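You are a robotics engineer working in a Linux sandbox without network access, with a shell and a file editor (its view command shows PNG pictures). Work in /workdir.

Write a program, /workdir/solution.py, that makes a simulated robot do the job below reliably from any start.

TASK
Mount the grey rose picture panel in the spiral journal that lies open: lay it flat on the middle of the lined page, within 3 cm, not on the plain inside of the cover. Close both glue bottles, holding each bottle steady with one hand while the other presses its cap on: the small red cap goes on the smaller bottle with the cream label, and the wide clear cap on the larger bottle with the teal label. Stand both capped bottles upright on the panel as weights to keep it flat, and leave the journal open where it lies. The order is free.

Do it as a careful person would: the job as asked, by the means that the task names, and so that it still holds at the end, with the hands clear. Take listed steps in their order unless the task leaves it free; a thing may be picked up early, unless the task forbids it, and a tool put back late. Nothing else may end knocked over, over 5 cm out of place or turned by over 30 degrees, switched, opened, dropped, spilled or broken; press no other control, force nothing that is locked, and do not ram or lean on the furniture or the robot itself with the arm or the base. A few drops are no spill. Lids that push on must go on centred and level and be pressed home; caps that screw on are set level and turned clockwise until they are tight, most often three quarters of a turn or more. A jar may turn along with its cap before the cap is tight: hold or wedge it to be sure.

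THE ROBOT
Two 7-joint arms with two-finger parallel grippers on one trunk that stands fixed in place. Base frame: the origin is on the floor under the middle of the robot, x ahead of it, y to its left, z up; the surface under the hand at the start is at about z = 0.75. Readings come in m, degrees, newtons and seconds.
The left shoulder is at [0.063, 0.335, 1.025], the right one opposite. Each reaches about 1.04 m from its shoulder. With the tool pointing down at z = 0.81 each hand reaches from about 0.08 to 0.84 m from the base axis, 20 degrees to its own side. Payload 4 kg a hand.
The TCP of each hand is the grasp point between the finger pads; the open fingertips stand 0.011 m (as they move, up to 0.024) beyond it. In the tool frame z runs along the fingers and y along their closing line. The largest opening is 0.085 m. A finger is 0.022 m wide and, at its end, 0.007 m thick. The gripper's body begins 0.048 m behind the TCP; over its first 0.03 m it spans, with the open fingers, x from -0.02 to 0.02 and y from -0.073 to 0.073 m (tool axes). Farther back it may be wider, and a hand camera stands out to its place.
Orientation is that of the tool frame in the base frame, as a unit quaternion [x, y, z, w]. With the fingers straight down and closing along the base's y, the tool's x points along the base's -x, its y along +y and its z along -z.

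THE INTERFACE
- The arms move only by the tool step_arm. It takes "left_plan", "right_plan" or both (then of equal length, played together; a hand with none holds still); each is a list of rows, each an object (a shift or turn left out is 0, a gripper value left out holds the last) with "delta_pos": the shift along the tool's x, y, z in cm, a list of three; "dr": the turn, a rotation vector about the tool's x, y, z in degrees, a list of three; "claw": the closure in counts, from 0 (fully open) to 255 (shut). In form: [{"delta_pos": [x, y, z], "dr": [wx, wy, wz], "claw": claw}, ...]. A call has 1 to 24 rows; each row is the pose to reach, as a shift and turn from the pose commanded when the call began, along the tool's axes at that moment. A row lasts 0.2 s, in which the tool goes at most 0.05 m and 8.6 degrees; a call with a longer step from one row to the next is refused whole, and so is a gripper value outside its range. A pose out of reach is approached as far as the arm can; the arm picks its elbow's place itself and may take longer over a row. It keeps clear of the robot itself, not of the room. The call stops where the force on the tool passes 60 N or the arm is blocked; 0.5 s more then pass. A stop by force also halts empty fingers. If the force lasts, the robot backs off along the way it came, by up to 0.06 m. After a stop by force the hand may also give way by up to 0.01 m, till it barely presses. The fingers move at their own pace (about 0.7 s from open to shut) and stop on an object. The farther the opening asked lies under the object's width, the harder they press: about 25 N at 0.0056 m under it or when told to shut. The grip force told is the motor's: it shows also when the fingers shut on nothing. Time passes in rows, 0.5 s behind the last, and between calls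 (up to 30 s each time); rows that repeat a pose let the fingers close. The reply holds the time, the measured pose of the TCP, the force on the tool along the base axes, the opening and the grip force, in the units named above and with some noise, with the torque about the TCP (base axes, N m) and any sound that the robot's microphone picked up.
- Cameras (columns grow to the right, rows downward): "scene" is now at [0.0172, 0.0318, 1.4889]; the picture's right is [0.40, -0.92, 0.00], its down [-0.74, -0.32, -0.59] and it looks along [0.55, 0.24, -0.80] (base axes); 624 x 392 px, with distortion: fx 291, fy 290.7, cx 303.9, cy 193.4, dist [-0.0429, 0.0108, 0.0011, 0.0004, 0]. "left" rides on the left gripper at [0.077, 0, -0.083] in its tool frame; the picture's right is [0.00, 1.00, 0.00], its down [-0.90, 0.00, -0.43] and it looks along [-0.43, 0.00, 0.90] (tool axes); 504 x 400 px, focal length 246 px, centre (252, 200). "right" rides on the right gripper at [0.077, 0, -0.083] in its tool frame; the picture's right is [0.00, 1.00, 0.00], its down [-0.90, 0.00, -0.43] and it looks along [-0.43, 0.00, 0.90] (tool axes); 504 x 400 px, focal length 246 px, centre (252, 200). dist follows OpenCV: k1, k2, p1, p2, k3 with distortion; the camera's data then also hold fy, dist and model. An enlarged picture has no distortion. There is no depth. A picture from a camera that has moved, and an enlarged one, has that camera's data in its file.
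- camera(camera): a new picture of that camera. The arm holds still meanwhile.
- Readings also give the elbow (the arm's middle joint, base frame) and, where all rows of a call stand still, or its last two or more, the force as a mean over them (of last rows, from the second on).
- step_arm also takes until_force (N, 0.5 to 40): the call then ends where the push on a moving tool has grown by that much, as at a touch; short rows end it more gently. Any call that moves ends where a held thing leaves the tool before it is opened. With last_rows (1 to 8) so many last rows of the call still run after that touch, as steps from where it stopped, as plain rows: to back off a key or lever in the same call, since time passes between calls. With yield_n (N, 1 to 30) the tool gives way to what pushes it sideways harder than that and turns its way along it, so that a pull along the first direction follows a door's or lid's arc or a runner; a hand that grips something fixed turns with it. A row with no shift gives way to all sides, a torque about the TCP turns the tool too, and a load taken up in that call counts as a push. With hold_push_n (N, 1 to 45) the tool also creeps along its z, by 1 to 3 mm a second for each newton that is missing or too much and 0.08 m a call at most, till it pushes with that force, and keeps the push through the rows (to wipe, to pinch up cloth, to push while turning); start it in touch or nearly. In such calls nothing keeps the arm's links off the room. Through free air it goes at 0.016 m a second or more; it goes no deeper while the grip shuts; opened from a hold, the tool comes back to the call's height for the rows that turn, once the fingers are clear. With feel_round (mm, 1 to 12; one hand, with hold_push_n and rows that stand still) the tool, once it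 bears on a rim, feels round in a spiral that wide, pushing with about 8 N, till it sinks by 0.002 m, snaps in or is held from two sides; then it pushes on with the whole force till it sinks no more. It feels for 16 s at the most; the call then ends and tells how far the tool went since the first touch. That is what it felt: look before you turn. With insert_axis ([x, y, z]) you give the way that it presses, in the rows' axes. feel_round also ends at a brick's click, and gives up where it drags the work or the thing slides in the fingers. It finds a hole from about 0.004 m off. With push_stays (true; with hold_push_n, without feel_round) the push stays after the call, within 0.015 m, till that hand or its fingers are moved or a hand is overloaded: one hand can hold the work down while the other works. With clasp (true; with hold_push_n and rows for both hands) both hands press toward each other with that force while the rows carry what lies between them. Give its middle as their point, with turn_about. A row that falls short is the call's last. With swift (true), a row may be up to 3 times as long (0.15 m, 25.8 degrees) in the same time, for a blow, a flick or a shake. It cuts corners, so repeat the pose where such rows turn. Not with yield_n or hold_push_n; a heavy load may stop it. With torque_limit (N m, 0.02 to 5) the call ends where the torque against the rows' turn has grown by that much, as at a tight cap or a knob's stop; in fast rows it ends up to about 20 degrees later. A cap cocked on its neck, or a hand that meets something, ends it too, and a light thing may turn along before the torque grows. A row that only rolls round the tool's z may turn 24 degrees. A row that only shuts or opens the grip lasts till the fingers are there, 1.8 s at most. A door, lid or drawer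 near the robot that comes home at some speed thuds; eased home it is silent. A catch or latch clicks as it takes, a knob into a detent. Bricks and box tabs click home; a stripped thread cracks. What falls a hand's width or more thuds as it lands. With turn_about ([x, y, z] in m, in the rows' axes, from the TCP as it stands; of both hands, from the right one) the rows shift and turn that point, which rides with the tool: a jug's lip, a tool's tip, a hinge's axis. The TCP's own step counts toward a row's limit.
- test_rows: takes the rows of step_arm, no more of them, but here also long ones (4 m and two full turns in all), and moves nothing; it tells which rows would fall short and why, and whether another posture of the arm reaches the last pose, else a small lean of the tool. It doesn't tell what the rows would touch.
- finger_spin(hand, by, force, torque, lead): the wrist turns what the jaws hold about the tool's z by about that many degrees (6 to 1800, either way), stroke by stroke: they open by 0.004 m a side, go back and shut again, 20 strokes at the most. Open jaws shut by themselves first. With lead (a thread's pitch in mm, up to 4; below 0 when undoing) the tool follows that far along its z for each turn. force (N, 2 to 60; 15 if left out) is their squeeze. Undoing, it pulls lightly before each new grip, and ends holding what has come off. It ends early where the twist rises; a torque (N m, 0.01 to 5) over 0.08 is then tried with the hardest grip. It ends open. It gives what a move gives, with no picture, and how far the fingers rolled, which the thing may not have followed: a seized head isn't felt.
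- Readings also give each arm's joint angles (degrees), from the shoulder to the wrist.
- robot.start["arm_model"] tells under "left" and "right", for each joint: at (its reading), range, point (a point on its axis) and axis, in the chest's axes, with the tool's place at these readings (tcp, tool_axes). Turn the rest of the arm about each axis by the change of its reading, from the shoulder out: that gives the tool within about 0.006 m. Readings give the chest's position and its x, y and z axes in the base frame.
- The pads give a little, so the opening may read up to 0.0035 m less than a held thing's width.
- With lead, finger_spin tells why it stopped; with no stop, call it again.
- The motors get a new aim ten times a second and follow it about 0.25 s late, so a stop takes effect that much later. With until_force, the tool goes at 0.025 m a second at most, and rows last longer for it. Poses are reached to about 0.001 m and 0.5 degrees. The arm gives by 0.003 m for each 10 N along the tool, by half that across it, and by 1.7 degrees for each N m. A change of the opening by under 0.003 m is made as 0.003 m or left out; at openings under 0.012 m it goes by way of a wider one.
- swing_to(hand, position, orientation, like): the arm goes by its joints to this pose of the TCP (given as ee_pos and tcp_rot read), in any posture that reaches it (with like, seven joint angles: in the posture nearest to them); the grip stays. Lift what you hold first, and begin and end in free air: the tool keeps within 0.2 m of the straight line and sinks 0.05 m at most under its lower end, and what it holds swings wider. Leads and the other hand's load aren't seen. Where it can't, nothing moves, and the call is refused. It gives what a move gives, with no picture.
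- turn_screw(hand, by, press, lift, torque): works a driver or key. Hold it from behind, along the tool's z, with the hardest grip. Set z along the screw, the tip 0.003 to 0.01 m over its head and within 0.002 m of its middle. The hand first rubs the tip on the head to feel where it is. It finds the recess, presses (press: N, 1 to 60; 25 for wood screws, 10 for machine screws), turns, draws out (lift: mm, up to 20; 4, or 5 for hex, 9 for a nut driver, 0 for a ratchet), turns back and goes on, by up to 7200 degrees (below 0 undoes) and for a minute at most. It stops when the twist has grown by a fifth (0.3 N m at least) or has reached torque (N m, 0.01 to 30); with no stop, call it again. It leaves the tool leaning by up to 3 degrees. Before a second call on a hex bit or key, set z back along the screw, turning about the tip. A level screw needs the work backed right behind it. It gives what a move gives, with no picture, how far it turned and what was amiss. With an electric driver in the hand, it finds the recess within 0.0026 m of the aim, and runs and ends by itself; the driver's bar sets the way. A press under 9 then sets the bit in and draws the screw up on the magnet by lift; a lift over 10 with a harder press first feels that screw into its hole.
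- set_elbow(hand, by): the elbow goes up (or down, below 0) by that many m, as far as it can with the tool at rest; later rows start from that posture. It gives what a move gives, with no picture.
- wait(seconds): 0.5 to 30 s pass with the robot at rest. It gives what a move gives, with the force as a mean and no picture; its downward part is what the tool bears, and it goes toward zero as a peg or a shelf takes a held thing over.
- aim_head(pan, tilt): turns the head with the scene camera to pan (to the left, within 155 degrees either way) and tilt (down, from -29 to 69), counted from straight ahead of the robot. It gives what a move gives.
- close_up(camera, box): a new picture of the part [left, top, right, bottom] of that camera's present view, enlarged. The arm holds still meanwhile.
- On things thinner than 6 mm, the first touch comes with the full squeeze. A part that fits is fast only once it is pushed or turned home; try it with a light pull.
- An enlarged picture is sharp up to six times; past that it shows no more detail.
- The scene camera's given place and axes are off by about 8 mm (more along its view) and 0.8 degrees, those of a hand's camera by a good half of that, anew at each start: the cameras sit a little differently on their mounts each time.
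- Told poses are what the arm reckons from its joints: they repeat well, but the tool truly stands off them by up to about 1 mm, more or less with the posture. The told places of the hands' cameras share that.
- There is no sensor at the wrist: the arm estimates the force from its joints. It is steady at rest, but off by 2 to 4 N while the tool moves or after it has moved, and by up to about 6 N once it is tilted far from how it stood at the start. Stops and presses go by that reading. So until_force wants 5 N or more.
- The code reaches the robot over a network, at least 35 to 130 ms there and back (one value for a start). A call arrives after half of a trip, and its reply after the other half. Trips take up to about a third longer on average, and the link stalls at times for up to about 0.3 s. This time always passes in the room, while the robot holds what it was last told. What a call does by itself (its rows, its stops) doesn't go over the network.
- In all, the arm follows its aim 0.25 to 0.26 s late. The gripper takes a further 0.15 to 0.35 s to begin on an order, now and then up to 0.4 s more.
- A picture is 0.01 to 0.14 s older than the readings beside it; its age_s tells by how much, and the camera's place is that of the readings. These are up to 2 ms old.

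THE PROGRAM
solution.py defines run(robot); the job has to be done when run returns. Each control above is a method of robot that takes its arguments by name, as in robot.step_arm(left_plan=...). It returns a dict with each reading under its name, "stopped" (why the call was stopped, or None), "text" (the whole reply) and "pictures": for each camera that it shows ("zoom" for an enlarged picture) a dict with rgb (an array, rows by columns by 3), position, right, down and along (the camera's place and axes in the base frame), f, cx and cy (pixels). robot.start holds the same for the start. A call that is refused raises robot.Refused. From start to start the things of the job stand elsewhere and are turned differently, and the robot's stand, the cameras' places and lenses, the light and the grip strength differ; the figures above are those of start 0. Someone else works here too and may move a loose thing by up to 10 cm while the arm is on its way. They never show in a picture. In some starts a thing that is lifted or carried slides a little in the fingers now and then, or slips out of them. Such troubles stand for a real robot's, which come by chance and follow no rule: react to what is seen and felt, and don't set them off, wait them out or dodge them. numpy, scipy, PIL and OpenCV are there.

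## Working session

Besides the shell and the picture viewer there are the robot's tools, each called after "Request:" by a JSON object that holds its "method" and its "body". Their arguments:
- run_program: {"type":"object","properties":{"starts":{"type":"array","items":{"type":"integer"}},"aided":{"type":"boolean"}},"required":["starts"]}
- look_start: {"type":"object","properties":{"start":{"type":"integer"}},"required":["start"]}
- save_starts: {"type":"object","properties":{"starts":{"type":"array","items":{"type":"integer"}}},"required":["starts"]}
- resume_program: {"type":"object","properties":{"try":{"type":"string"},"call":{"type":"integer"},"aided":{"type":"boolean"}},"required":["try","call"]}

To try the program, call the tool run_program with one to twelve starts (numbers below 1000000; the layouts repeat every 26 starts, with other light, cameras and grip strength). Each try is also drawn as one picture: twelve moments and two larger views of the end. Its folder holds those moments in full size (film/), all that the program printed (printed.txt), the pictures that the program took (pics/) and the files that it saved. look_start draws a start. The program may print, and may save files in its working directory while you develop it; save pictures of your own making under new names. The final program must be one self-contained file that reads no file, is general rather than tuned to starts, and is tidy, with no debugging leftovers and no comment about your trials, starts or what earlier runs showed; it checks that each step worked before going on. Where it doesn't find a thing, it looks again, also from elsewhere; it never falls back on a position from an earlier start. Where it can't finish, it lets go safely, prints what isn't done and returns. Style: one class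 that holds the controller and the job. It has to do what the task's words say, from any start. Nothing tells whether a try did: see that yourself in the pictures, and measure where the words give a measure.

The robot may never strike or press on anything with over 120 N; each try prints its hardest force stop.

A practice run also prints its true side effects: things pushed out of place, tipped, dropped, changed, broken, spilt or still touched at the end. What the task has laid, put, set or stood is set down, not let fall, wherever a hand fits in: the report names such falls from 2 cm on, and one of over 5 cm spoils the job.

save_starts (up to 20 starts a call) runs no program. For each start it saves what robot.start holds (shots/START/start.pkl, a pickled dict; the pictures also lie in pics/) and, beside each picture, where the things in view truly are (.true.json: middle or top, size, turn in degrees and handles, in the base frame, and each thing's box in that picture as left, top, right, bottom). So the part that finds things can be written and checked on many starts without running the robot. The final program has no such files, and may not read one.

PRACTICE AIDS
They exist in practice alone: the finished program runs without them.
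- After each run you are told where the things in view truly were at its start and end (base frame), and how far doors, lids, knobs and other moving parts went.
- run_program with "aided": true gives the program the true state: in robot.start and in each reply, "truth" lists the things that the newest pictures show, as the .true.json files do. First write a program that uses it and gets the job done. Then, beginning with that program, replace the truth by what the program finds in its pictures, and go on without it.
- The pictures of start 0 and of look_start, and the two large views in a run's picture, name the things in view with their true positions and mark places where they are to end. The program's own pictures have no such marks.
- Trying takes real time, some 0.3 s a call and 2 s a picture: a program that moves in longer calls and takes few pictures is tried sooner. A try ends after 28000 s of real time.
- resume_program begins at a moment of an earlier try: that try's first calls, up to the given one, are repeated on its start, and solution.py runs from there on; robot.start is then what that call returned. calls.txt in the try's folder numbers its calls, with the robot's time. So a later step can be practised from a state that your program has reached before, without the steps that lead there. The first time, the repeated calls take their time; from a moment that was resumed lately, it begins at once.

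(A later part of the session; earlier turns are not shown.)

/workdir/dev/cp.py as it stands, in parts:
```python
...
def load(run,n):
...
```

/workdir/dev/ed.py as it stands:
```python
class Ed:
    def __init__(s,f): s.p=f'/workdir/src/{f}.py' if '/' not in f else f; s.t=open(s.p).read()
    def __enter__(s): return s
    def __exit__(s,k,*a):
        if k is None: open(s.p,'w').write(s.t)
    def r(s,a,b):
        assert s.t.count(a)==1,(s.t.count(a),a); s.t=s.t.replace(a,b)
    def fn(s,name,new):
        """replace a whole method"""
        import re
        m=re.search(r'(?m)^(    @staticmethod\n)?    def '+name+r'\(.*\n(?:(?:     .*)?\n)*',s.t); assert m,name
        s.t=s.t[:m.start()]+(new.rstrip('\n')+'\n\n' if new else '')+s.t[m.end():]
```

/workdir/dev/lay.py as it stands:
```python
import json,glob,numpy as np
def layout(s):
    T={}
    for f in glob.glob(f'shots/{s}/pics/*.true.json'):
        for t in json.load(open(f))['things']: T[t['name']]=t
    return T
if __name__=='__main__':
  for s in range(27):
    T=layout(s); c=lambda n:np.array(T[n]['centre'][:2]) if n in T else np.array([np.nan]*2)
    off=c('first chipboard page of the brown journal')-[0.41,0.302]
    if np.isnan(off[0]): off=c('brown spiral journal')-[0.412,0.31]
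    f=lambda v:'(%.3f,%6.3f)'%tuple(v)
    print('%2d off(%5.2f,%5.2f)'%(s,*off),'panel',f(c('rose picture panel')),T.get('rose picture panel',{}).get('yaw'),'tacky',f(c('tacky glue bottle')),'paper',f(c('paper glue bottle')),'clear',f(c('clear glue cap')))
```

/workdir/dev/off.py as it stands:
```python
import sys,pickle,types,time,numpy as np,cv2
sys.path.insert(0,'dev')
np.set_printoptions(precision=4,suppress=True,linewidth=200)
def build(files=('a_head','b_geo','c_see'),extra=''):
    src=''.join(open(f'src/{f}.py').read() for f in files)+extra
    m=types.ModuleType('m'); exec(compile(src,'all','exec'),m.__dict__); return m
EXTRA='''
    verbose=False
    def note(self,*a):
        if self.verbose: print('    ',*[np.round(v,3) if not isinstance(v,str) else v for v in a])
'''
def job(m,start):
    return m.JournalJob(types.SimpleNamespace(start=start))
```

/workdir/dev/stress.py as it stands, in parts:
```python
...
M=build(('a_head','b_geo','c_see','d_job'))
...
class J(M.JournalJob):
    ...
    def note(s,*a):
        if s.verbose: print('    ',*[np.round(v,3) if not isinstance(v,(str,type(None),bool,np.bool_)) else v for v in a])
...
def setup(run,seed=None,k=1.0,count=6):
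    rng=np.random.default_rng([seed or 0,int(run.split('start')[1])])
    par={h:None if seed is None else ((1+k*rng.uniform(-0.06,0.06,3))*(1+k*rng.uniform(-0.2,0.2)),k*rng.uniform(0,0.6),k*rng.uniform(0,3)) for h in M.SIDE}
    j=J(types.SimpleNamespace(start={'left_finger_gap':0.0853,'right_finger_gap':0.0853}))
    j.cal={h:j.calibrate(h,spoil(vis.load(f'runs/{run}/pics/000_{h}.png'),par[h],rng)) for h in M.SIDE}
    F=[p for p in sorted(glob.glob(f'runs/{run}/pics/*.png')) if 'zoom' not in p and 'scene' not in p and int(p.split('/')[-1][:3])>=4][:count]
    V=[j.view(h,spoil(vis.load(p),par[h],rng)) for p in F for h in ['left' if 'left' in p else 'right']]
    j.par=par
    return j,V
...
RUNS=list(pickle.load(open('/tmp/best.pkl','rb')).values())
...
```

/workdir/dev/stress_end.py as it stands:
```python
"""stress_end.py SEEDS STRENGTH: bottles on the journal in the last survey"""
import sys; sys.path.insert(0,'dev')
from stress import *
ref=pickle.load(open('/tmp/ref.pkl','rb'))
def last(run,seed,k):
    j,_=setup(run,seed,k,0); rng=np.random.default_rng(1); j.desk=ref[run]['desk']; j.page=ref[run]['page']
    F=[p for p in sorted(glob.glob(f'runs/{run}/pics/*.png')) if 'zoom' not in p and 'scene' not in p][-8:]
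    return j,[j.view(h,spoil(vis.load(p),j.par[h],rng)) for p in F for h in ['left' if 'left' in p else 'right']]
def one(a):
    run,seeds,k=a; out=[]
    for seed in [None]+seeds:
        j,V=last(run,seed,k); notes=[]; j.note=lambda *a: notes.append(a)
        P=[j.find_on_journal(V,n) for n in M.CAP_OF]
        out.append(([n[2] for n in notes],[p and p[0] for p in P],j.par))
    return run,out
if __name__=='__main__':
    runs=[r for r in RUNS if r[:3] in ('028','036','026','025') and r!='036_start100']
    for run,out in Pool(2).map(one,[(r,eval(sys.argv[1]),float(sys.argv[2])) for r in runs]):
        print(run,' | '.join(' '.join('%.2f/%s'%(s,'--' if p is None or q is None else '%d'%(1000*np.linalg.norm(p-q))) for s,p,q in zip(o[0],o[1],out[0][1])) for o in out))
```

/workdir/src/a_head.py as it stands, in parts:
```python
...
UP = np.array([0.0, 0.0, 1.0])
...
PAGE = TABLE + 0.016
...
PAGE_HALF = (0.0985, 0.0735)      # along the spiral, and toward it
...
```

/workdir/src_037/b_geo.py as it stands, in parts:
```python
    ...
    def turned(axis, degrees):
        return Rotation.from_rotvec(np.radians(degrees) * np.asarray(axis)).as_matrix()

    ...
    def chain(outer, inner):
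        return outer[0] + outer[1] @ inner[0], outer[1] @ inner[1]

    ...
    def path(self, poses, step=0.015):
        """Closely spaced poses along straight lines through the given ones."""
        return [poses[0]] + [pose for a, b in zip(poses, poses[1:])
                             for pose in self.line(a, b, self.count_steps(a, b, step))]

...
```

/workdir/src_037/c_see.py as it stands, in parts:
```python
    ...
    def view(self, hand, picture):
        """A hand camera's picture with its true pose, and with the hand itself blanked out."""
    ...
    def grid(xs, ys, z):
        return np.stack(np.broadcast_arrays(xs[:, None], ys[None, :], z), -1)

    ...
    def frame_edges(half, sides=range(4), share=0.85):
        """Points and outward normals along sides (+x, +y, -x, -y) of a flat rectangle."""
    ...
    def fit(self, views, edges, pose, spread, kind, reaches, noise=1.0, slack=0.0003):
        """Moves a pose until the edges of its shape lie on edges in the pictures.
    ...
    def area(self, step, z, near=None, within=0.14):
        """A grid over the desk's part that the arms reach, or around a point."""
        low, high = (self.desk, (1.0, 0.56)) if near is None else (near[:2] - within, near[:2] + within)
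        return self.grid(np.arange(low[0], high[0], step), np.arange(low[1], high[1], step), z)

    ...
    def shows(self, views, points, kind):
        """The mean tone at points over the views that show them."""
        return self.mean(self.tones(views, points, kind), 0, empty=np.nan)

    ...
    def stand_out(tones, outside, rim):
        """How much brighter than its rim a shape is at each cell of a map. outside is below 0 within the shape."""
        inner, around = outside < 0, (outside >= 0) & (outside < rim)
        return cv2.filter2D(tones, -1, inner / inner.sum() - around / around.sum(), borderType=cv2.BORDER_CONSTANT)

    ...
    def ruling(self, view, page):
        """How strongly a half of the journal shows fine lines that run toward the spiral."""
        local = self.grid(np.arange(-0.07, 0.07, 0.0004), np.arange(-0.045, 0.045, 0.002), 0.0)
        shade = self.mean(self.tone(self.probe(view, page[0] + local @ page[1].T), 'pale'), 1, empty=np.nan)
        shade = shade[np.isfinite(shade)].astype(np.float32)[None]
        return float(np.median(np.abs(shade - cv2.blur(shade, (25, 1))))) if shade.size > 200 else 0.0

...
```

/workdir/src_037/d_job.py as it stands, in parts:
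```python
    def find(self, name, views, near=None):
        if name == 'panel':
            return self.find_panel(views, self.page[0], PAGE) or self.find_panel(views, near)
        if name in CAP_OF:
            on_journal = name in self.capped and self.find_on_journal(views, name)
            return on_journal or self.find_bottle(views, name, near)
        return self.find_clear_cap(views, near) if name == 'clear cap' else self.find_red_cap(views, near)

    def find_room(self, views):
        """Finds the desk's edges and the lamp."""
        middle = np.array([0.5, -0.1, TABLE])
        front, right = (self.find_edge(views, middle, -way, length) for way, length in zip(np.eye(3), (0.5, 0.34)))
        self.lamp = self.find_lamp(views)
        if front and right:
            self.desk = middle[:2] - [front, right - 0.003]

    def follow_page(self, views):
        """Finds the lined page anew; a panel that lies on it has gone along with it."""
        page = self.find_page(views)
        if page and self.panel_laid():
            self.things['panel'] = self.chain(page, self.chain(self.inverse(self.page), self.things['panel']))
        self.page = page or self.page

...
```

View /workdir/runs/037_start100/film.png

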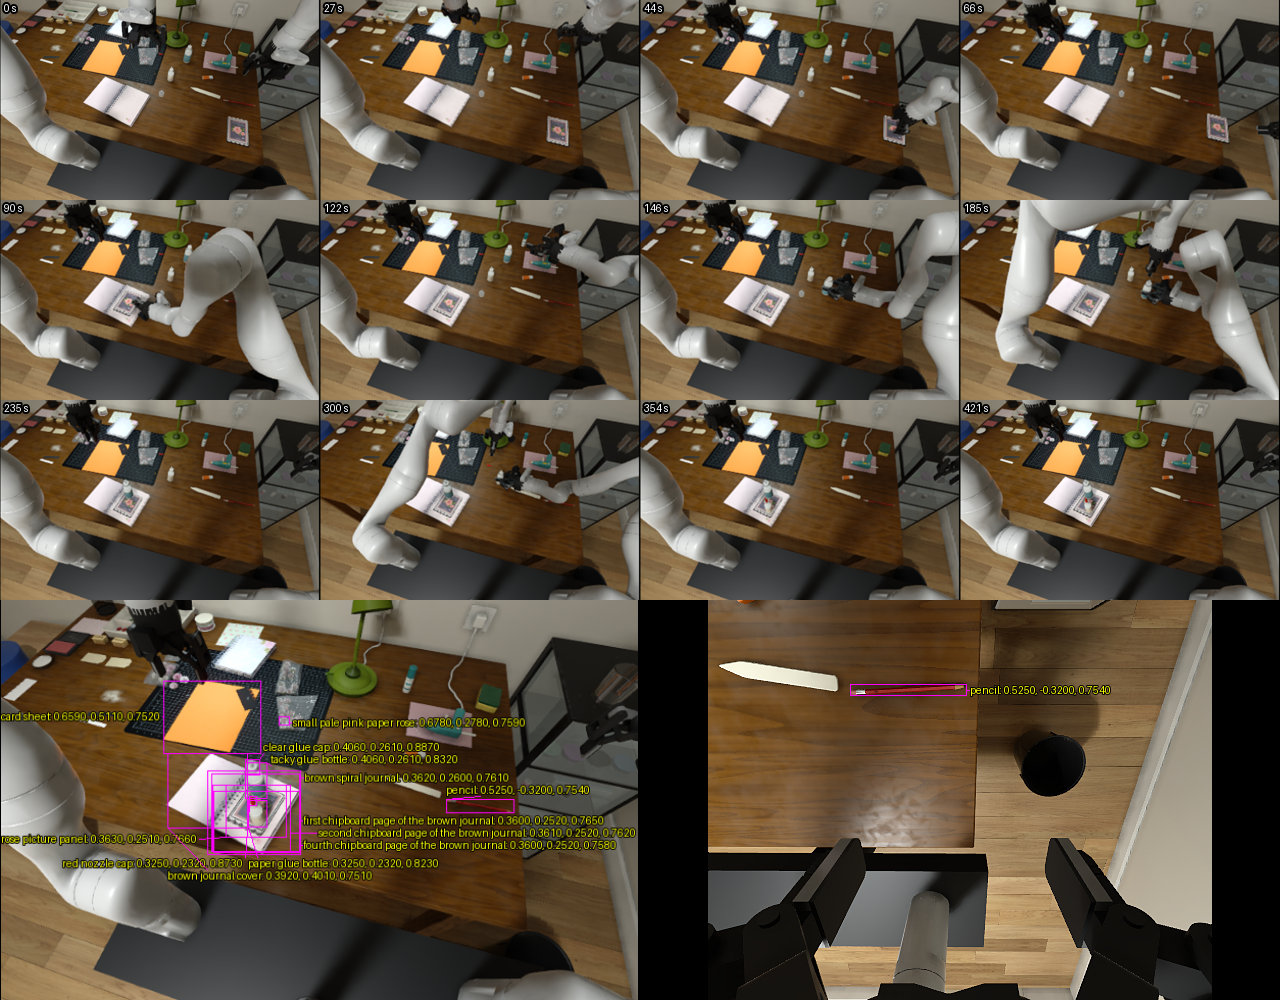

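```bash
cd /workdir && awk '{printf "%s:%s:%s ", $1,int($2),substr($4,1,5)} END{print ""}' runs/037_start100/calls.txt | fold -w 220; sed -n 5,8p runs/037_start100/calls.txt; cat src/b_geo.py
```

```text
1:3:step_ 2:5:step_ 3:6:step_ 4:11:swing 5:14:swing 6:16:step_ 7:16:camer 8:16:camer 9:17:step_ 10:17:camer 11:17:camer 12:18:step_ 13:19:camer 14:19:camer 15:27:close 16:29:step_ 17:30:step_ 18:30:test_ 19:33:step_ 20:3
4:step_ 21:34:camer 22:34:test_ 23:35:step_ 24:37:step_ 25:38:step_ 26:40:step_ 27:43:step_ 28:44:step_ 29:46:step_ 30:46:camer 31:46:test_ 32:47:step_ 33:47:camer 34:47:test_ 35:48:step_ 36:50:step_ 37:51:step_ 38:52:st
ep_ 39:54:step_ 40:55:step_ 41:56:step_ 42:56:camer 43:56:test_ 44:57:step_ 45:60:step_ 46:61:step_ 47:63:step_ 48:63:test_ 49:65:step_ 50:66:step_ 51:68:step_ 52:69:step_ 53:70:step_ 54:71:step_ 55:72:test_ 56:73:step_ 
57:74:test_ 58:78:step_ 59:79:step_ 60:84:step_ 61:85:step_ 62:87:step_ 63:88:step_ 64:90:step_ 65:92:step_ 66:93:step_ 67:93:test_ 68:94:step_ 69:100:step_ 70:101:step_ 71:104:step_ 72:104:camer 73:104:camer 74:106:step
_ 75:106:camer 76:106:camer 77:107:step_ 78:107:camer 79:107:camer 80:113:close 81:115:step_ 82:121:swing 83:122:step_ 84:122:test_ 85:124:step_ 86:129:set_e 87:130:step_ 88:133:set_e 89:133:close 90:134:step_ 91:134:clo
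se 92:136:step_ 93:137:step_ 94:139:step_ 95:139:test_ 96:143:step_ 97:146:step_ 98:149:step_ 99:150:step_ 100:152:step_ 101:153:step_ 102:153:test_ 103:154:step_ 104:154:close 105:155:step_ 106:155:close 107:157:step_ 1
08:158:step_ 109:160:step_ 110:160:test_ 111:163:step_ 112:164:step_ 113:164:close 114:165:step_ 115:166:close 116:167:step_ 117:169:step_ 118:171:step_ 119:171:test_ 120:174:step_ 121:175:step_ 122:177:step_ 123:179:ste
p_ 124:181:step_ 125:183:step_ 126:184:step_ 127:184:test_ 128:187:step_ 129:189:step_ 130:190:step_ 131:190:test_ 132:195:step_ 133:198:step_ 134:201:step_ 135:202:step_ 136:204:step_ 137:204:test_ 138:205:step_ 139:210
:step_ 140:212:step_ 141:216:step_ 142:216:camer 143:216:camer 144:216:test_ 145:219:step_ 146:219:test_ 147:222:step_ 148:224:step_ 149:224:camer 150:224:camer 151:226:step_ 152:226:camer 153:226:camer 154:228:step_ 155
:228:camer 156:228:camer 157:231:close 158:233:step_ 159:235:step_ 160:235:test_ 161:238:step_ 162:239:step_ 163:239:close 164:241:step_ 165:241:close 166:242:step_ 167:243:step_ 168:244:step_ 169:246:step_ 170:247:step_
 171:247:test_ 172:250:step_ 173:252:step_ 174:253:step_ 175:254:step_ 176:254:close 177:254:test_ 178:256:step_ 179:259:step_ 180:260:step_ 181:266:swing 182:268:step_ 183:268:test_ 184:269:step_ 185:271:step_ 186:272:c
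lose 187:273:step_ 188:273:close 189:274:step_ 190:277:step_ 191:278:step_ 192:278:test_ 193:280:step_ 194:283:step_ 195:284:step_ 196:286:step_ 197:287:step_ 198:287:test_ 199:288:step_ 200:288:close 201:289:step_ 202:2
89:close 203:291:step_ 204:292:step_ 205:294:step_ 206:294:test_ 207:297:step_ 208:299:step_ 209:299:close 210:300:step_ 211:301:close 212:302:step_ 213:303:step_ 214:304:step_ 215:305:step_ 216:307:step_ 217:307:test_ 2
18:309:step_ 219:312:step_ 220:314:set_e 221:315:step_ 222:315:close 223:316:step_ 224:319:step_ 225:321:step_ 226:322:step_ 227:324:step_ 228:324:test_ 229:325:step_ 230:329:step_ 231:331:step_ 232:332:step_ 233:332:tes
t_ 234:337:step_ 235:341:step_ 236:343:step_ 237:344:step_ 238:346:step_ 239:346:test_ 240:348:step_ 241:354:swing 242:355:step_ 243:358:step_ 244:358:camer 245:358:camer 246:358:test_ 247:361:step_ 248:361:test_ 249:364
:step_ 250:366:step_ 251:366:camer 252:366:camer 253:368:step_ 254:368:camer 255:368:camer 256:369:step_ 257:369:camer 258:369:camer 259:372:step_ 260:372:camer 261:372:camer 262:374:step_ 263:374:camer 264:374:camer 265
:376:step_ 266:376:camer 267:376:camer 268:385:step_ 269:391:swing 270:393:step_ 271:399:swing 272:400:step_ 273:405:step_ 274:405:camer 275:405:camer 276:405:test_ 277:406:step_ 278:409:step_ 279:409:test_ 280:410:step_
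 281:414:step_ 282:415:step_ 283:415:camer 284:415:camer 285:417:step_ 286:417:camer 287:417:camer 288:418:step_ 289:418:camer 290:418:camer 291:420:step_ 
5 14.4 s swing_to
6 16.1 s step_arm
7 16.2 s camera
8 16.2 s camera
    # ------------------------------------------------------------------ geometry

    @staticmethod
    def unit(vectors):
        return vectors / np.maximum(np.linalg.norm(vectors, axis=-1, keepdims=True), 1e-12)

    @staticmethod
    def turned(axis, degrees):
        return Rotation.from_rotvec(np.radians(degrees) * np.asarray(axis)).as_matrix()

    @staticmethod
    def bearing(vector):
        return np.degrees(np.arctan2(vector[1], vector[0]))

    @staticmethod
    def tool(bearing, lean=0.0, roll=0.0):
        """Fingers that lean from straight down toward a bearing; at roll 0 the camera is on that side."""
        return Rotation.from_euler('ZYZ', [bearing, 180 - lean, 180 + roll], degrees=True).as_matrix()

    @staticmethod
    def along(axis, source=UP):
        """The least turn that takes one direction to another."""
        return Rotation.align_vectors([axis], [source])[0].as_matrix()

    @staticmethod
    def chain(outer, inner):
        return outer[0] + outer[1] @ inner[0], outer[1] @ inner[1]

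    @staticmethod
    def inverse(pose):
        return -pose[1].T @ pose[0], pose[1].T

    @staticmethod
    def upright(pose):
        return pose[1][2, 2] > 0.9

    @staticmethod
    def raised(pose, by):
        return pose[0] + by * UP, pose[1]

    @staticmethod
    def backed(pose, by):
        """A tool pose drawn back along the fingers."""
        return pose[0] - by * pose[1][:, 2], pose[1]

    @staticmethod
    def span(first, second):
        """The distance and the angle between two poses."""
        angle = Rotation.from_matrix(first[1].T @ second[1]).magnitude()
        return np.linalg.norm(second[0] - first[0]), np.degrees(angle)

    @staticmethod
    def line(first, second, count):
        """Evenly spaced poses that lead from one pose to another."""
        shares = np.arange(1, count + 1)[:, None] / count
        turns = Rotation.from_rotvec(shares * Rotation.from_matrix(first[1].T @ second[1]).as_rotvec())
        return list(zip(first[0] + shares * (second[0] - first[0]), first[1] @ turns.as_matrix()))

    def count_steps(self, first, second, step):
        distance, angle = self.span(first, second)
        return int(max(distance / step, angle / min(8.0, 400 * step))) + 1

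    def path(self, poses, step=0.015):
        """Closely spaced poses along straight lines through the given ones."""
        return [poses[0]] + [pose for a, b in zip(poses, poses[1:])
                             for pose in self.line(a, b, self.count_steps(a, b, step))]

    @staticmethod
    def fingertip(gap):
        """How far the fingertips stand beyond the TCP at an opening."""
        return np.interp(gap, [0, 0.025, 0.048, 0.066, 0.085], [0.0239, 0.0237, 0.0214, 0.0176, 0.011])

    def profile(self, name):
        """Heights and radii of a round thing, a bottle with its cap once that is on."""
        rings = np.array(PROFILES[name]) / 1000
        if name in self.capped:
            cap = np.array(PROFILES[CAP_OF[name]]) / 1000 + [SEAT_HEIGHT[name], 0]
            rings = np.vstack([rings[rings[:, 0] < cap[0, 0] + 1e-5], cap + [5e-5, 0]])
        return rings.T

    def resting(self, name, spot, axis):
        """The pose of a round thing that rests on the desk, its foot or mouth over a spot and its top along an axis."""
        heights, radii = self.profile(name)
        return np.r_[spot[:2], TABLE + np.max(radii * np.hypot(*axis[:2]) - heights * axis[2])], self.along(axis)

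    def off_journal(self, points):
        """How far points lie outside the open journal; below 0 over it."""
        local = (points - self.page[0]) @ self.page[1] - [0, PAGE_HALF[1], 0]
        return np.max(np.abs(local[..., :2]) - [PAGE_HALF[0], 2 * PAGE_HALF[1]], -1)

    # ------------------------------------------------------------------ moving

    def call(self, control, **arguments):
        """Calls the robot, keeps its readings, and listens for the cap of the bottle that is held."""
        reply = getattr(self.robot, control)(**arguments)
        if 'left_ee_pos' in reply:
            self.state = reply
        if 'right' in self.held:
            name, heard = self.held['right'][0], reply.get('heard') or ''
            if 'snap' in heard:
                self.closed.add(name)
            if 'pop' in heard or self.lost('right'):
                self.closed.discard(name)
        return reply

    @contextmanager
    def attempt(self):
        """Runs steps that may fail; their trouble is told, and the job goes on after them."""
        try:
            yield
        except (RuntimeError, ValueError, LookupError, self.robot.Refused) as trouble:
            print('Trouble:', trouble)
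            self.debug_trouble()

    def pose(self, hand):
        return np.array(self.state[hand + '_ee_pos']), Rotation.from_quat(self.state[hand + '_tcp_rot']).as_matrix()

    def gap(self, hand):
        return self.state[hand + '_finger_gap']

    def rows(self, hand, poses):
        origin, turn = self.pose(hand)
        return [{'delta_pos': (100 * turn.T @ (position - origin)).tolist(),
                 'dr': Rotation.from_matrix(turn.T @ rotation).as_rotvec(degrees=True).tolist()}
                for position, rotation in poses]

    def move_hands(self, goals, step=0.04, **options):
        """Moves hands along straight lines. True if the touch that until_force asks for ended it."""
        secure = [hand for hand in self.held if not self.lost(hand)]
        for _ in range(12):
            count = max(self.count_steps(self.pose(hand), goal, step) for hand, goal in goals.items())
            lines = {hand: self.line(self.pose(hand), goal, count)[:20] for hand, goal in goals.items()}
            plans = {hand + '_plan': self.rows(hand, poses) for hand, poses in lines.items()}
            stopped = self.call('step_arm', **plans, **options)['stopped'] or ''
            for hand in filter(self.lost, secure):
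                raise RuntimeError(f'the {self.held[hand][0]} slipped in the fingers')
            if 'until_force' in options and 'as was asked' in stopped:
                return True
            if 'left the tool' in stopped:
                continue
            if stopped:
                raise RuntimeError(stopped)
            for hand, poses in lines.items():
                distance, angle = self.span(self.pose(hand), poses[-1])
                if distance > 0.02 or angle > 6:
                    raise RuntimeError(f'the {hand} hand fell short')
            if count <= 20:
                return False
        raise RuntimeError('a move did not come to its end')

    def move(self, hand, goal, step=0.04, **options):
        return self.move_hands({hand: goal}, step, **options)

    def touch(self, hand, expected, force=6):
        """Lowers a hand until it bears on something, if it does. An early stop is tried again: the reading may jump."""
        level = self.pose(hand)[0][2] - expected
        goal = self.raised(self.pose(hand), -expected - 0.012)
        for more in (0, 3, 6):
            if not self.move(hand, goal, 0.004, until_force=force + more):
                return False
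            if self.pose(hand)[0][2] < level + 0.003:
                break
        return True

    def set_gap(self, hand, gap):
        claw = np.interp(gap, [0, 0.0168, 0.028, 0.035, 0.0484, 0.0656, 0.0853], [255, 205, 170, 150, 110, 60, 0])
        if abs(gap - self.gap(hand)) > 0.002 or gap == 0:
            self.call('step_arm', **{hand + '_plan': [{'claw': int(claw)}]})

    def lost(self, hand):
        """Whether the fingers have closed under the width of what they held."""
        return self.gap(hand) < LEAST_GAP[self.held[hand][0]]

    def lookout(self, hand, place):
        x, y, z, lean = place
        return np.array([x, SIDE[hand] * y, z]), self.tool(0, lean)

    def swing(self, hand, goal, posture):
        """Goes by the joints from high over the desk's near part to a pose, so that the wrist does not wind up."""
        origin, turn = self.lifted(hand, self.pose(hand), CRUISE + 0.06)
        self.travel(hand, (np.minimum(origin, [0.62, 1, 2]), turn))
        try:
            stopped = self.call('swing_to', hand=hand, position=goal[0].tolist(), like=POSTURES[posture],
                                orientation=Rotation.from_matrix(goal[1]).as_quat().tolist())['stopped']
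        except self.robot.Refused:
            return self.travel(hand, goal)
        if stopped:
            raise RuntimeError(stopped)

    def raise_elbow(self, hand):
        if self.state[hand + '_elbow'][2] < SHOULDER[hand][2] + 0.08:
            self.call('set_elbow', hand=hand, by=0.12)
            self.note('elbow', self.state[hand + '_elbow'], self.state[hand + '_joint angles'])

    def wound(self, hand, posture):
        """How far the arm's joints are from a posture, at most."""
        return np.abs(np.subtract(self.state[hand + '_joint angles'], POSTURES[posture])).max()

    def go_home(self, hand):
        home = self.lookout(hand, HOME)
        if self.state[hand + '_joint angles'][5] > 40:
            with self.attempt():
                self.travel(hand, home)
        if self.wound(hand, 'down') > 50 or self.span(self.pose(hand), home)[0] > 0.01:
            self.swing(hand, home, 'down')
        self.set_gap(hand, 0.0853)

    def hands_home(self):
        for hand in SIDE:
            self.go_home(hand)

    # ------------------------------------------------------------------ keeping clear

    def hand_balls(self, gap):
        """Balls (x, y, z, radius) in the tool frame that enclose a hand."""
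        tip = self.fingertip(gap)
        balls = [(0.077, 0, -0.09, 0.024), (0.055, 0, -0.11, 0.02), (-0.05, 0, -0.095, 0.02)]
        balls += [(0, 0, -0.085 - 0.225 * share, 0.04 + 0.025 * share) for share in np.linspace(0, 1, 7)]
        for side in (-1, 1):
            balls += [(0, side * (gap / 2 + 0.005), tip - back, 0.013) for back in (0.012, 0.034)]
            balls += [(0, side * (gap / 4 + 0.033), -0.042, 0.022), (0, side * 0.046, -0.07, 0.022),
                      (0.055, side * 0.03, -0.165, 0.025)]
        return np.array(balls)

    def thing_balls(self, name):
        if name == 'panel':
            return np.array([(PANEL_HALF[0] * x, PANEL_HALF[1] * y, 0, 0.002)
                             for x, y in product(np.linspace(-1, 1, 9), np.linspace(-1, 1, 7))])
        heights, radii = self.profile(name)
        return np.array([(0, 0, height, np.interp(height - 0.006, heights, radii) + 0.001)
                         for height in np.linspace(0.01, heights[-1] - 0.005, 10)])

    @staticmethod
    def placed(balls, poses):
        return np.array([np.c_[origin + balls[:, :3] @ turn.T, balls[:, 3]] for origin, turn in poses])

    def swept(self, hand, poses, gap=None, load=None):
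        """The balls of a hand and its load at each of the poses."""
        balls = self.hand_balls(self.gap(hand) if gap is None else gap)
        load = load or self.held.get(hand)
        if load:
            balls = np.vstack([balls, self.placed(self.thing_balls(load[0]), [load[1]])[0]])
        return self.placed(balls, poses)

    def obstacles(self, hand, but=()):
        """The balls of all that a hand must keep off: the other hand, the lamp, bottles and caps."""
        balls = [self.swept(other, [self.pose(other)])[0] for other in SIDE if other not in (hand, *but)]
        balls += [self.placed(self.thing_balls(name), [pose])[0]
                  for name, pose in {**self.unseen, **self.things}.items() if name != 'panel' and name not in but]
        if self.lamp is not None:
            lamp = [(0, 0, -0.085, 0.12), (0, 0, 0.32, 0.115)] + [(0, 0, z, 0.03) for z in np.arange(0, 0.3, 0.03)]
            balls.append(np.array(lamp) + [*self.lamp[:2], TABLE, 0])
        return np.vstack(balls)

    @staticmethod
    def apart(balls, others):
        """The least gap between balls and others, for each pose that the balls were placed at."""
        flat, others = balls.reshape(-1, 4), others.reshape(-1, 4)
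        gaps = cdist(flat[:, :3], others[:, :3]) - others[:, 3]
        return (gaps.min(1) - flat[:, 3]).reshape(balls.shape[:-1]).min(-1)

    @staticmethod
    def wrist(hand, pose):
        """From the shoulder to the wrist."""
        return pose[0] - WRIST * pose[1][:, 2] - SHOULDER[hand]

    def in_reach(self, hand, pose):
        """Whether the arm can take a pose, its elbow up, without straining a joint or meeting the trunk."""
        wrist = self.wrist(hand, pose)
        length = np.linalg.norm(wrist)
        if not 0.29 < length < 0.722 or (wrist[0] < 0.15 and wrist[1] * SIDE[hand] < 0.1):
            return False
        way = wrist / length
        ahead = (UPPER_ARM ** 2 - FOREARM ** 2 + length ** 2) / (2 * length)
        elbow = ahead * way + np.sqrt(UPPER_ARM ** 2 - ahead ** 2) * self.unit(UP - way[2] * way)
        return (wrist - elbow) @ pose[1][:, 2] / FOREARM > np.cos(np.radians(112))

    def lifted(self, hand, pose, level):
        """A pose raised until hand and load are over a level, and drawn in as far as the reach demands."""
        balls = self.swept(hand, [pose])[0]
        pose = self.raised(pose, max(0.0, level - np.min(balls[:, 2] - balls[:, 3])))
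        wrist = self.wrist(hand, pose)
        excess = np.hypot(*wrist[:2]) - np.sqrt(max(0.718 ** 2 - wrist[2] ** 2, 0))
        return pose[0] - max(excess, 0) * self.unit(wrist * [1, 1, 0]), pose[1]

    def is_clear(self, hand, way, obstacles):
        """Whether a way keeps its distance; near its ends, as far as the ends themselves do."""
        poses = self.path(way)
        balls = self.swept(hand, poses)
        gaps = self.apart(balls, obstacles)
        points = np.array([pose[0] for pose in poses])
        wanted = np.minimum(*[gaps[end] + 0.12 * np.linalg.norm(points - points[end], axis=1) for end in (0, -1)])
        own = balls[:, :len(self.hand_balls(0))]
        beside = 0 if self.desk is None else np.maximum(self.desk[1] - own[..., 1], 0)
        floor = np.min(np.hypot(beside, np.maximum(own[..., 2] - CLUTTER, 0)) - own[..., 3], 1)
        stretch = [np.linalg.norm(self.wrist(hand, pose)) for pose in poses]
        return (np.all(gaps > np.minimum(wanted, 0.022) - 0.004)
                and floor.min() > min(floor[0], floor[-1], 0.02) - 0.004
                and min(0.244, stretch[0] - 0.002) < min(stretch) and max(stretch) < max(0.727, stretch[0] + 0.002))

    def ways(self, hand, goal, low):
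        """Ways to a pose, the best first: a load stays low where it can, an empty hand goes over the top."""
        start = self.pose(hand)
        if low or np.hypot(*(goal[0] - start[0])[:2]) < 0.04:
            yield [start, goal]
        if low:
            middle = self.line(start, goal, 2)[0]
            centres = [middle, self.line(start, goal, 4)[0], start, goal]
            for radius, centre, twist in product((0, 0.05, 0.1, 0.16), centres, (0, 25, -25, 45)):
                for angle in range(0, 360 if radius else 1, 45):
                    aside = radius * self.turned(UP, angle)[:, 0]
                    yield [start, (centre[0] + aside, self.turned(UP, twist) @ centre[1]), goal]
        for level, (out, into) in product(CRUISE + np.array([0, 0.05, 0.1]), product((0, 0.06), repeat=2)):
            first, last = self.backed(start, out), self.backed(goal, into)
            yield [start, first, self.lifted(hand, first, level), self.lifted(hand, last, level), last, goal]

    def travel(self, hand, goal, low=False):
        """Takes a hand and its load to a pose by a way that is clear and in reach."""
        obstacles, tested = self.obstacles(hand), 0
        step = 0.04 if hand not in self.held else 0.009 if self.held[hand][0] in CAP_OF else 0.015
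        for way in self.ways(hand, goal, low):
            way = way[:1] + [b for a, b in zip(way, way[1:]) if self.count_steps(a, b, 0.003) > 1]
            if len(way) == 1:
                return
            if tested < 12 and self.is_clear(hand, way, obstacles):
                tested += 1
                verdict = self.call('test_rows', **{hand + '_plan': self.rows(hand, way[1:])})['text']
                self.note('way', hand, len(way), *([verdict[:200]] if 'fall short' in verdict else []))
                if 'fall short' not in verdict:
                    for pose in way[1:]:
                        self.move(hand, pose, step)
                        self.raise_elbow(hand)
                    return
        raise RuntimeError(f'no clear way for the {hand} hand')
```

```bash
cd /workdir && ls runs/037_start100/pics/*.png | tail -24 | xargs -n1 basename | tr '\n' ' '; cat > /tmp/t14.py <<'E'
import sys; sys.path.insert(0,'dev')
from stress import *
run='037_start100'
j,V0=setup(run); j.find_room(V0); j.follow_page(V0); j.capped=set(M.CAP_OF); j.verbose=True
F=[p for p in sorted(glob.glob(f'runs/{run}/pics/*.png')) if 'zoom' not in p and 'scene' not in p]
for part in (F[-22:-14],F[-22:-8],F[-8:]):
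    V=[j.view('left' if 'left' in p else 'right',vis.load(p)) for p in part]
    print([p[-14:] for p in part[:1]],len(V)); j.follow_page(V); print(j.page[0])
    for n in M.CAP_OF:
        p=j.find(n,V); print(n,p and p[0])
im=[cv2.imread(f) for f in F[-22:-19]+F[-8:-5]]
cv2.imwrite('v/s100b.png',np.vstack([np.hstack(im[:3]),np.hstack(im[3:])]))
E
python3 /tmp/t14.py | grep -v candidate
```

```text
245_zoom.png 257_zoom.png 281_left.png 282_right.png 288_left.png 289_right.png 291_left.png 292_right.png 294_left.png 295_right.png 298_left.png 299_right.png 301_left.png 302_right.png 304_left.png 305_right.png 313_left.png 314_right.png 323_left.png 324_right.png 326_left.png 327_right.png 329_left.png 330_right.png ['s/281_left.png'] 8
     page 0.597 [0.694 3.329] 0.8
[0.9726 0.6274 0.766 ]
     on journal tacky bottle 0.595
tacky bottle [0.8918 0.6139 0.767 ]
     on journal paper bottle 0.0
     bottle paper bottle [ 0.936 -0.081  0.75 ] 0.57 False True
     bottle paper bottle [ 0.537 -0.2    0.75 ] 0.162 False False
     bottle paper bottle [ 0.739 -0.28   0.75 ] 0.105 False True
     bottle paper bottle [ 0.541 -0.161  0.75 ] 0.107 False False
     bottle paper bottle [ 0.545 -0.142  0.75 ] 0.105 False False
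paper bottle None
['s/281_left.png'] 14
     page 0.593 [0.694 3.329] 0.8
[0.9726 0.6274 0.766 ]
     on journal tacky bottle 0.595
tacky bottle [0.8918 0.6139 0.767 ]
     on journal paper bottle 0.0
     bottle paper bottle [ 0.938 -0.081  0.75 ] 0.58 False False
     bottle paper bottle [0.876 0.206 0.75 ] 0.14 False True
     bottle paper bottle [0.888 0.245 0.75 ] 0.131 False True
     bottle paper bottle [0.555 0.243 0.75 ] 0.153 False True
     bottle paper bottle [0.886 0.299 0.75 ] 0.135 False True
paper bottle None
['s/313_left.png'] 8
     page 0.613 [-0.094  2.253] 1.0
[0.3641 0.2483 0.766 ]
     on journal tacky bottle 0.595
tacky bottle [0.4092 0.2622 0.767 ]
     on journal paper bottle 0.417
paper bottle [0.3257 0.2305 0.767 ]
```

View /workdir/v/s100b.png

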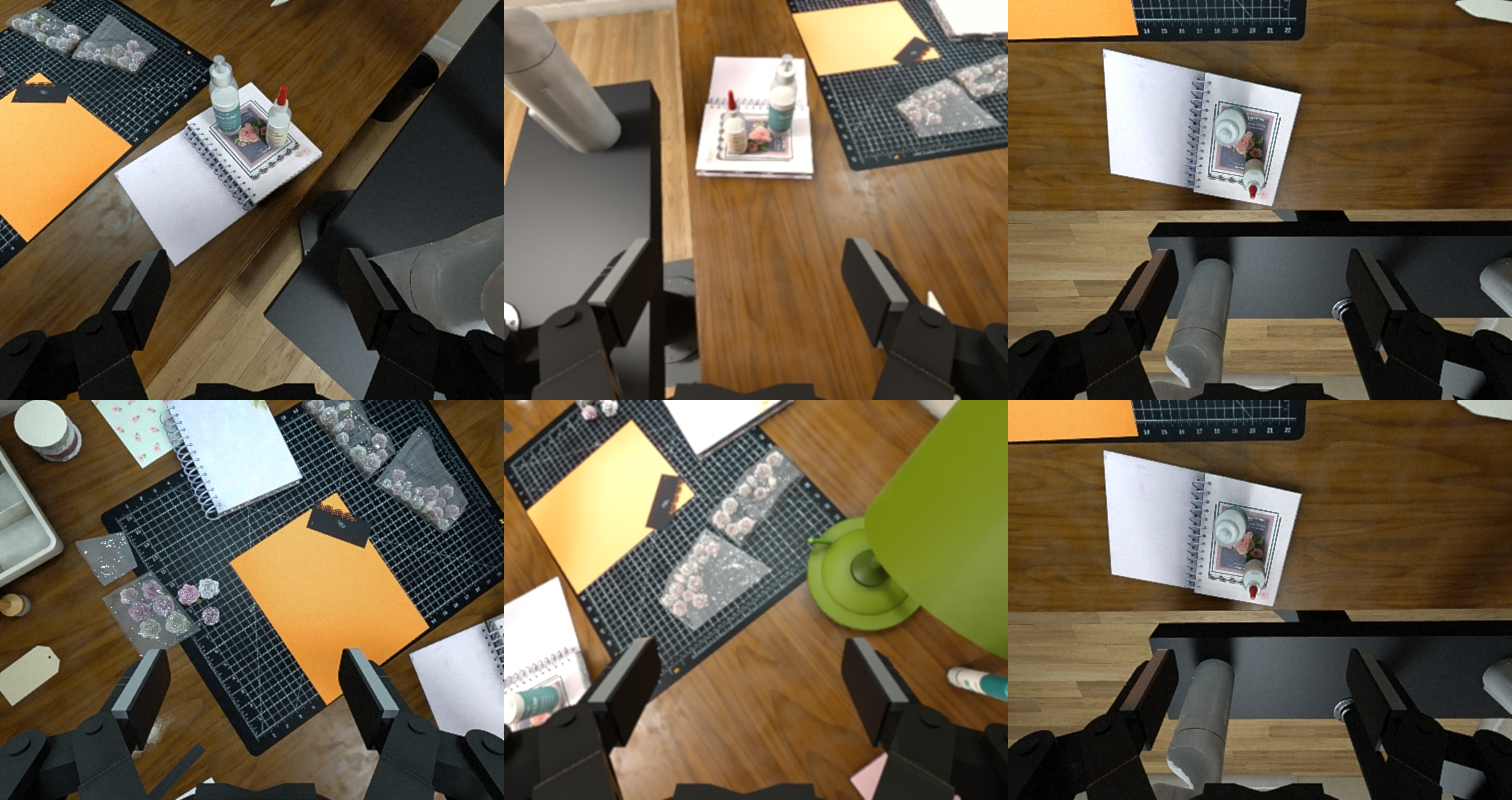

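```bash
cd /workdir && cat > /tmp/e4.py <<'E'
import sys; sys.path.insert(0,'dev')
from ed import Ed
with Ed('c_see') as e:
    e.fn('find_page','''    def find_journal(self, views, near, within):
        """The poses of both halves of the open journal's white oblong, each with its y toward the spiral."""
        step = 0.006
        spots = self.area(step, PAGE, near, within + 0.21)
        pale = np.clip(np.nan_to_num(self.shows(views, spots, 'pale')), 0, 1.2).astype(np.float32)
        allowed = np.linalg.norm(spots[..., :2] - near[:2], axis=-1) < within
        offsets = self.grid(*[np.arange(-35, 36) * step] * 2, 0.0)
        best, best_score = None, 0.5
        for yaw in range(0, 180, 3):
            turn = self.turned(UP, yaw)
            outside = np.max(np.abs(offsets @ turn)[..., :2] - [PAGE_HALF[0], 2 * PAGE_HALF[1]], -1)
            scores = self.stand_out(pale, outside, 0.02) * allowed
            if scores.max() > best_score:
                best, best_score = (spots[np.unravel_index(np.argmax(scores), scores.shape)], turn), scores.max()
        self.note('journal', best_score)
        return [self.chain(best, ([0, -side * PAGE_HALF[1], 0], np.diag([side, side, 1]))) for side in (1, -1) if best]

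    def find_page(self, views):
        """The lined page's pose: at first that half of the journal which shows ruling, later the same half.

        Where glare hides the ruling it is the right half, since a front cover opens to the left.
        """
        if self.page is None:
            halves = self.find_journal(views, np.array([0.3, 0.0]), 0.6)
            likeness = [max(self.ruling(view, half) for view in views) + 0.3 * half[1][1, 1] for half in halves]
        else:
            halves = self.find_journal(views, self.page[0] + PAGE_HALF[1] * self.page[1][:, 1], 0.13)
            likeness = [half[1][:, 1] @ self.page[1][:, 1] for half in halves]
        if not halves:
            return None
        edges = self.frame_edges(PAGE_HALF, (0, 2, 3))
        pose, share = self.fit(views, lambda eye: edges, halves[np.argmax(likeness)],
                               np.array([0.02, 0.02, 0, 0, 0, 0.1]), 'pale', (0.016, 0.008, 0.004), noise=2.0)
        self.note('page', likeness, share)
        return pose if share > 0.5 else None
''')
E
python3 /tmp/e4.py; cat > /tmp/t15.py <<'E'
import sys; sys.path.insert(0,'dev')
from stress_end import *
ref['037_start100']=ref['036_start100']
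def one(run):
    j,V=setup(run); notes=[]; j.note=lambda *a: notes.append(a)
    p=j.find_page(V); out=[int(run.split('start')[1]),notes[0][1],notes[1][2],notes[1][1][0]-notes[1][1][1],1000*np.linalg.norm(p[0]-ref[run]['page'][0]),*p[0][:2]]
    for seed in (None,1,2):
        if run[:3]<'025': out+=[np.nan]*3; continue
        j,V=last(run,seed,1.5); notes=[]; j.note=lambda *a: notes.append(a); q=j.find_page(V)
        out+=[notes[0][1],notes[1][2] if len(notes)>1 else 0,-1 if q is None else 1000*np.linalg.norm(p[0]-q[0])]
    return out
if __name__=='__main__':
    A=np.array(Pool(2).map(one,RUNS+['037_start100'])); np.set_printoptions(precision=2,suppress=True)
    A[:,3]=np.abs(A[:,3]); print(np.nanpercentile(A[:,1:],[0,5,50,95,100],axis=0)); print(A[(A[:,[9,12,15]]>6).any(1)|(A[:,[9,12,15]]<0).any(1)][:,[0,7,8,9,10,11,12,13,14,15]])
E
export OMP_NUM_THREADS=1; python3 /tmp/t15.py;  python3 /tmp/t14.py | grep -v "candidate\|  bottle"
```

```text
[[0.65 0.86 0.56 0.   0.36 0.2  0.6  0.87 0.15 0.53 0.88 0.14 0.61 0.89 0.1 ]
 [0.67 0.92 1.39 0.   0.36 0.2  0.61 0.91 0.21 0.55 0.92 0.28 0.61 0.92 0.25]
 [0.74 1.   1.7  0.01 0.41 0.25 0.65 0.96 1.05 0.65 0.96 1.05 0.66 0.96 1.12]
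 [0.78 1.   1.9  0.05 0.46 0.3  0.69 1.   2.37 0.69 0.99 2.23 0.69 0.99 2.44]
 [0.8  1.   2.02 1.64 0.46 0.3  0.7  1.   2.48 0.7  1.   2.5  0.69 1.   2.54]]
[]
['s/281_left.png'] 8
     journal 0.585
     page [-1.  1.] 0.957
[0.3624 0.2487 0.766 ]
     on journal tacky bottle 0.722
tacky bottle [0.4087 0.2606 0.767 ]
     on journal paper bottle 0.611
paper bottle [0.3259 0.2316 0.767 ]
['s/281_left.png'] 14
     journal 0.59
     page [-1.  1.] 0.966
[0.3631 0.2483 0.766 ]
     on journal tacky bottle 0.729
tacky bottle [0.4083 0.2592 0.767 ]
     on journal paper bottle 0.639
paper bottle [0.3253 0.2322 0.767 ]
['s/313_left.png'] 8
     journal 0.616
     page [-1.  1.] 1.0
[0.3641 0.2483 0.766 ]
     on journal tacky bottle 0.595
tacky bottle [0.4092 0.2622 0.767 ]
     on journal paper bottle 0.417
paper bottle [0.3258 0.2305 0.767 ]
```

```bash
cd /workdir && for r in runs/036_*; do echo "== $r: $(tr '\n' '|' < $r/printed.txt | cut -c1-420)"; awk '{if($4=="camera"){if($2-t>14&&n){printf "%d ",n;n=0}; n++; t=$2}} END{print n}' $r/calls.txt; done
```

```text
== runs/036_start100: Trouble: not all things were found|Trouble: not all things were found|Trouble: not all things were found|Trouble: not all things were found|Trouble: not all things were found|Trouble: not all things were found|Trouble: not all things were found|Trouble: not all things were found|Trouble: not all things were found|Trouble: not all things were found|Trouble: not all things were found|Trouble: not all things were found|
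12 4 12 12 12 12 12 12 12 12 12 12 12 12 12 12 12 12 12
== runs/036_start101: Trouble: the panel slipped in the fingers|Trouble: the red cap has shifted in the fingers|The job is done.|
6 1 3 6 1 3 6 8 8 8
== runs/036_start102: The job is done.|
6 1 3 6 8 8
== runs/036_start103: The job is done.|
6 1 3 6 8 8
== runs/036_start104: Trouble: the panel slipped in the fingers|Trouble: the red cap has shifted in the fingers|Trouble: the red cap slipped in the fingers|The job is done.|
6 1 3 6 1 3 6 8 8 8 8
== runs/036_start105: Trouble: the paper bottle slipped in the fingers|The job is done.|
6 6 2 6 8 1 8
== runs/036_start106: Trouble: the panel slipped in the fingers|Trouble: the paper bottle slipped in the fingers|Trouble: the red cap has shifted in the fingers|Trouble: the red cap slipped in the fingers|Trouble: the paper bottle slipped in the fingers|The job is done.|
13 3 6 1 3 6 8 8 8 8 8
== runs/036_start107: The job is done.|
6 1 3 6 8 8
== runs/036_start108: The job is done.|
6 1 3 6 8 8
== runs/036_start109: The job is done.|
6 1 3 6 8 8
```

```bash
cd /workdir && export OMP_NUM_THREADS=1 && python3 dev/mock.py 'range(26)' '[None]' | grep -c OK; python3 dev/mk.py final && awk 'length>120' solution.py; grep -n "note(\|checkpoint\|debug\|truth\|open(" solution.py; python3 -c "import ast;ast.parse(open('solution.py').read())"; cp solution.py final_038.py; cp -r src src_038
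```

```text
26
1581 lines
```

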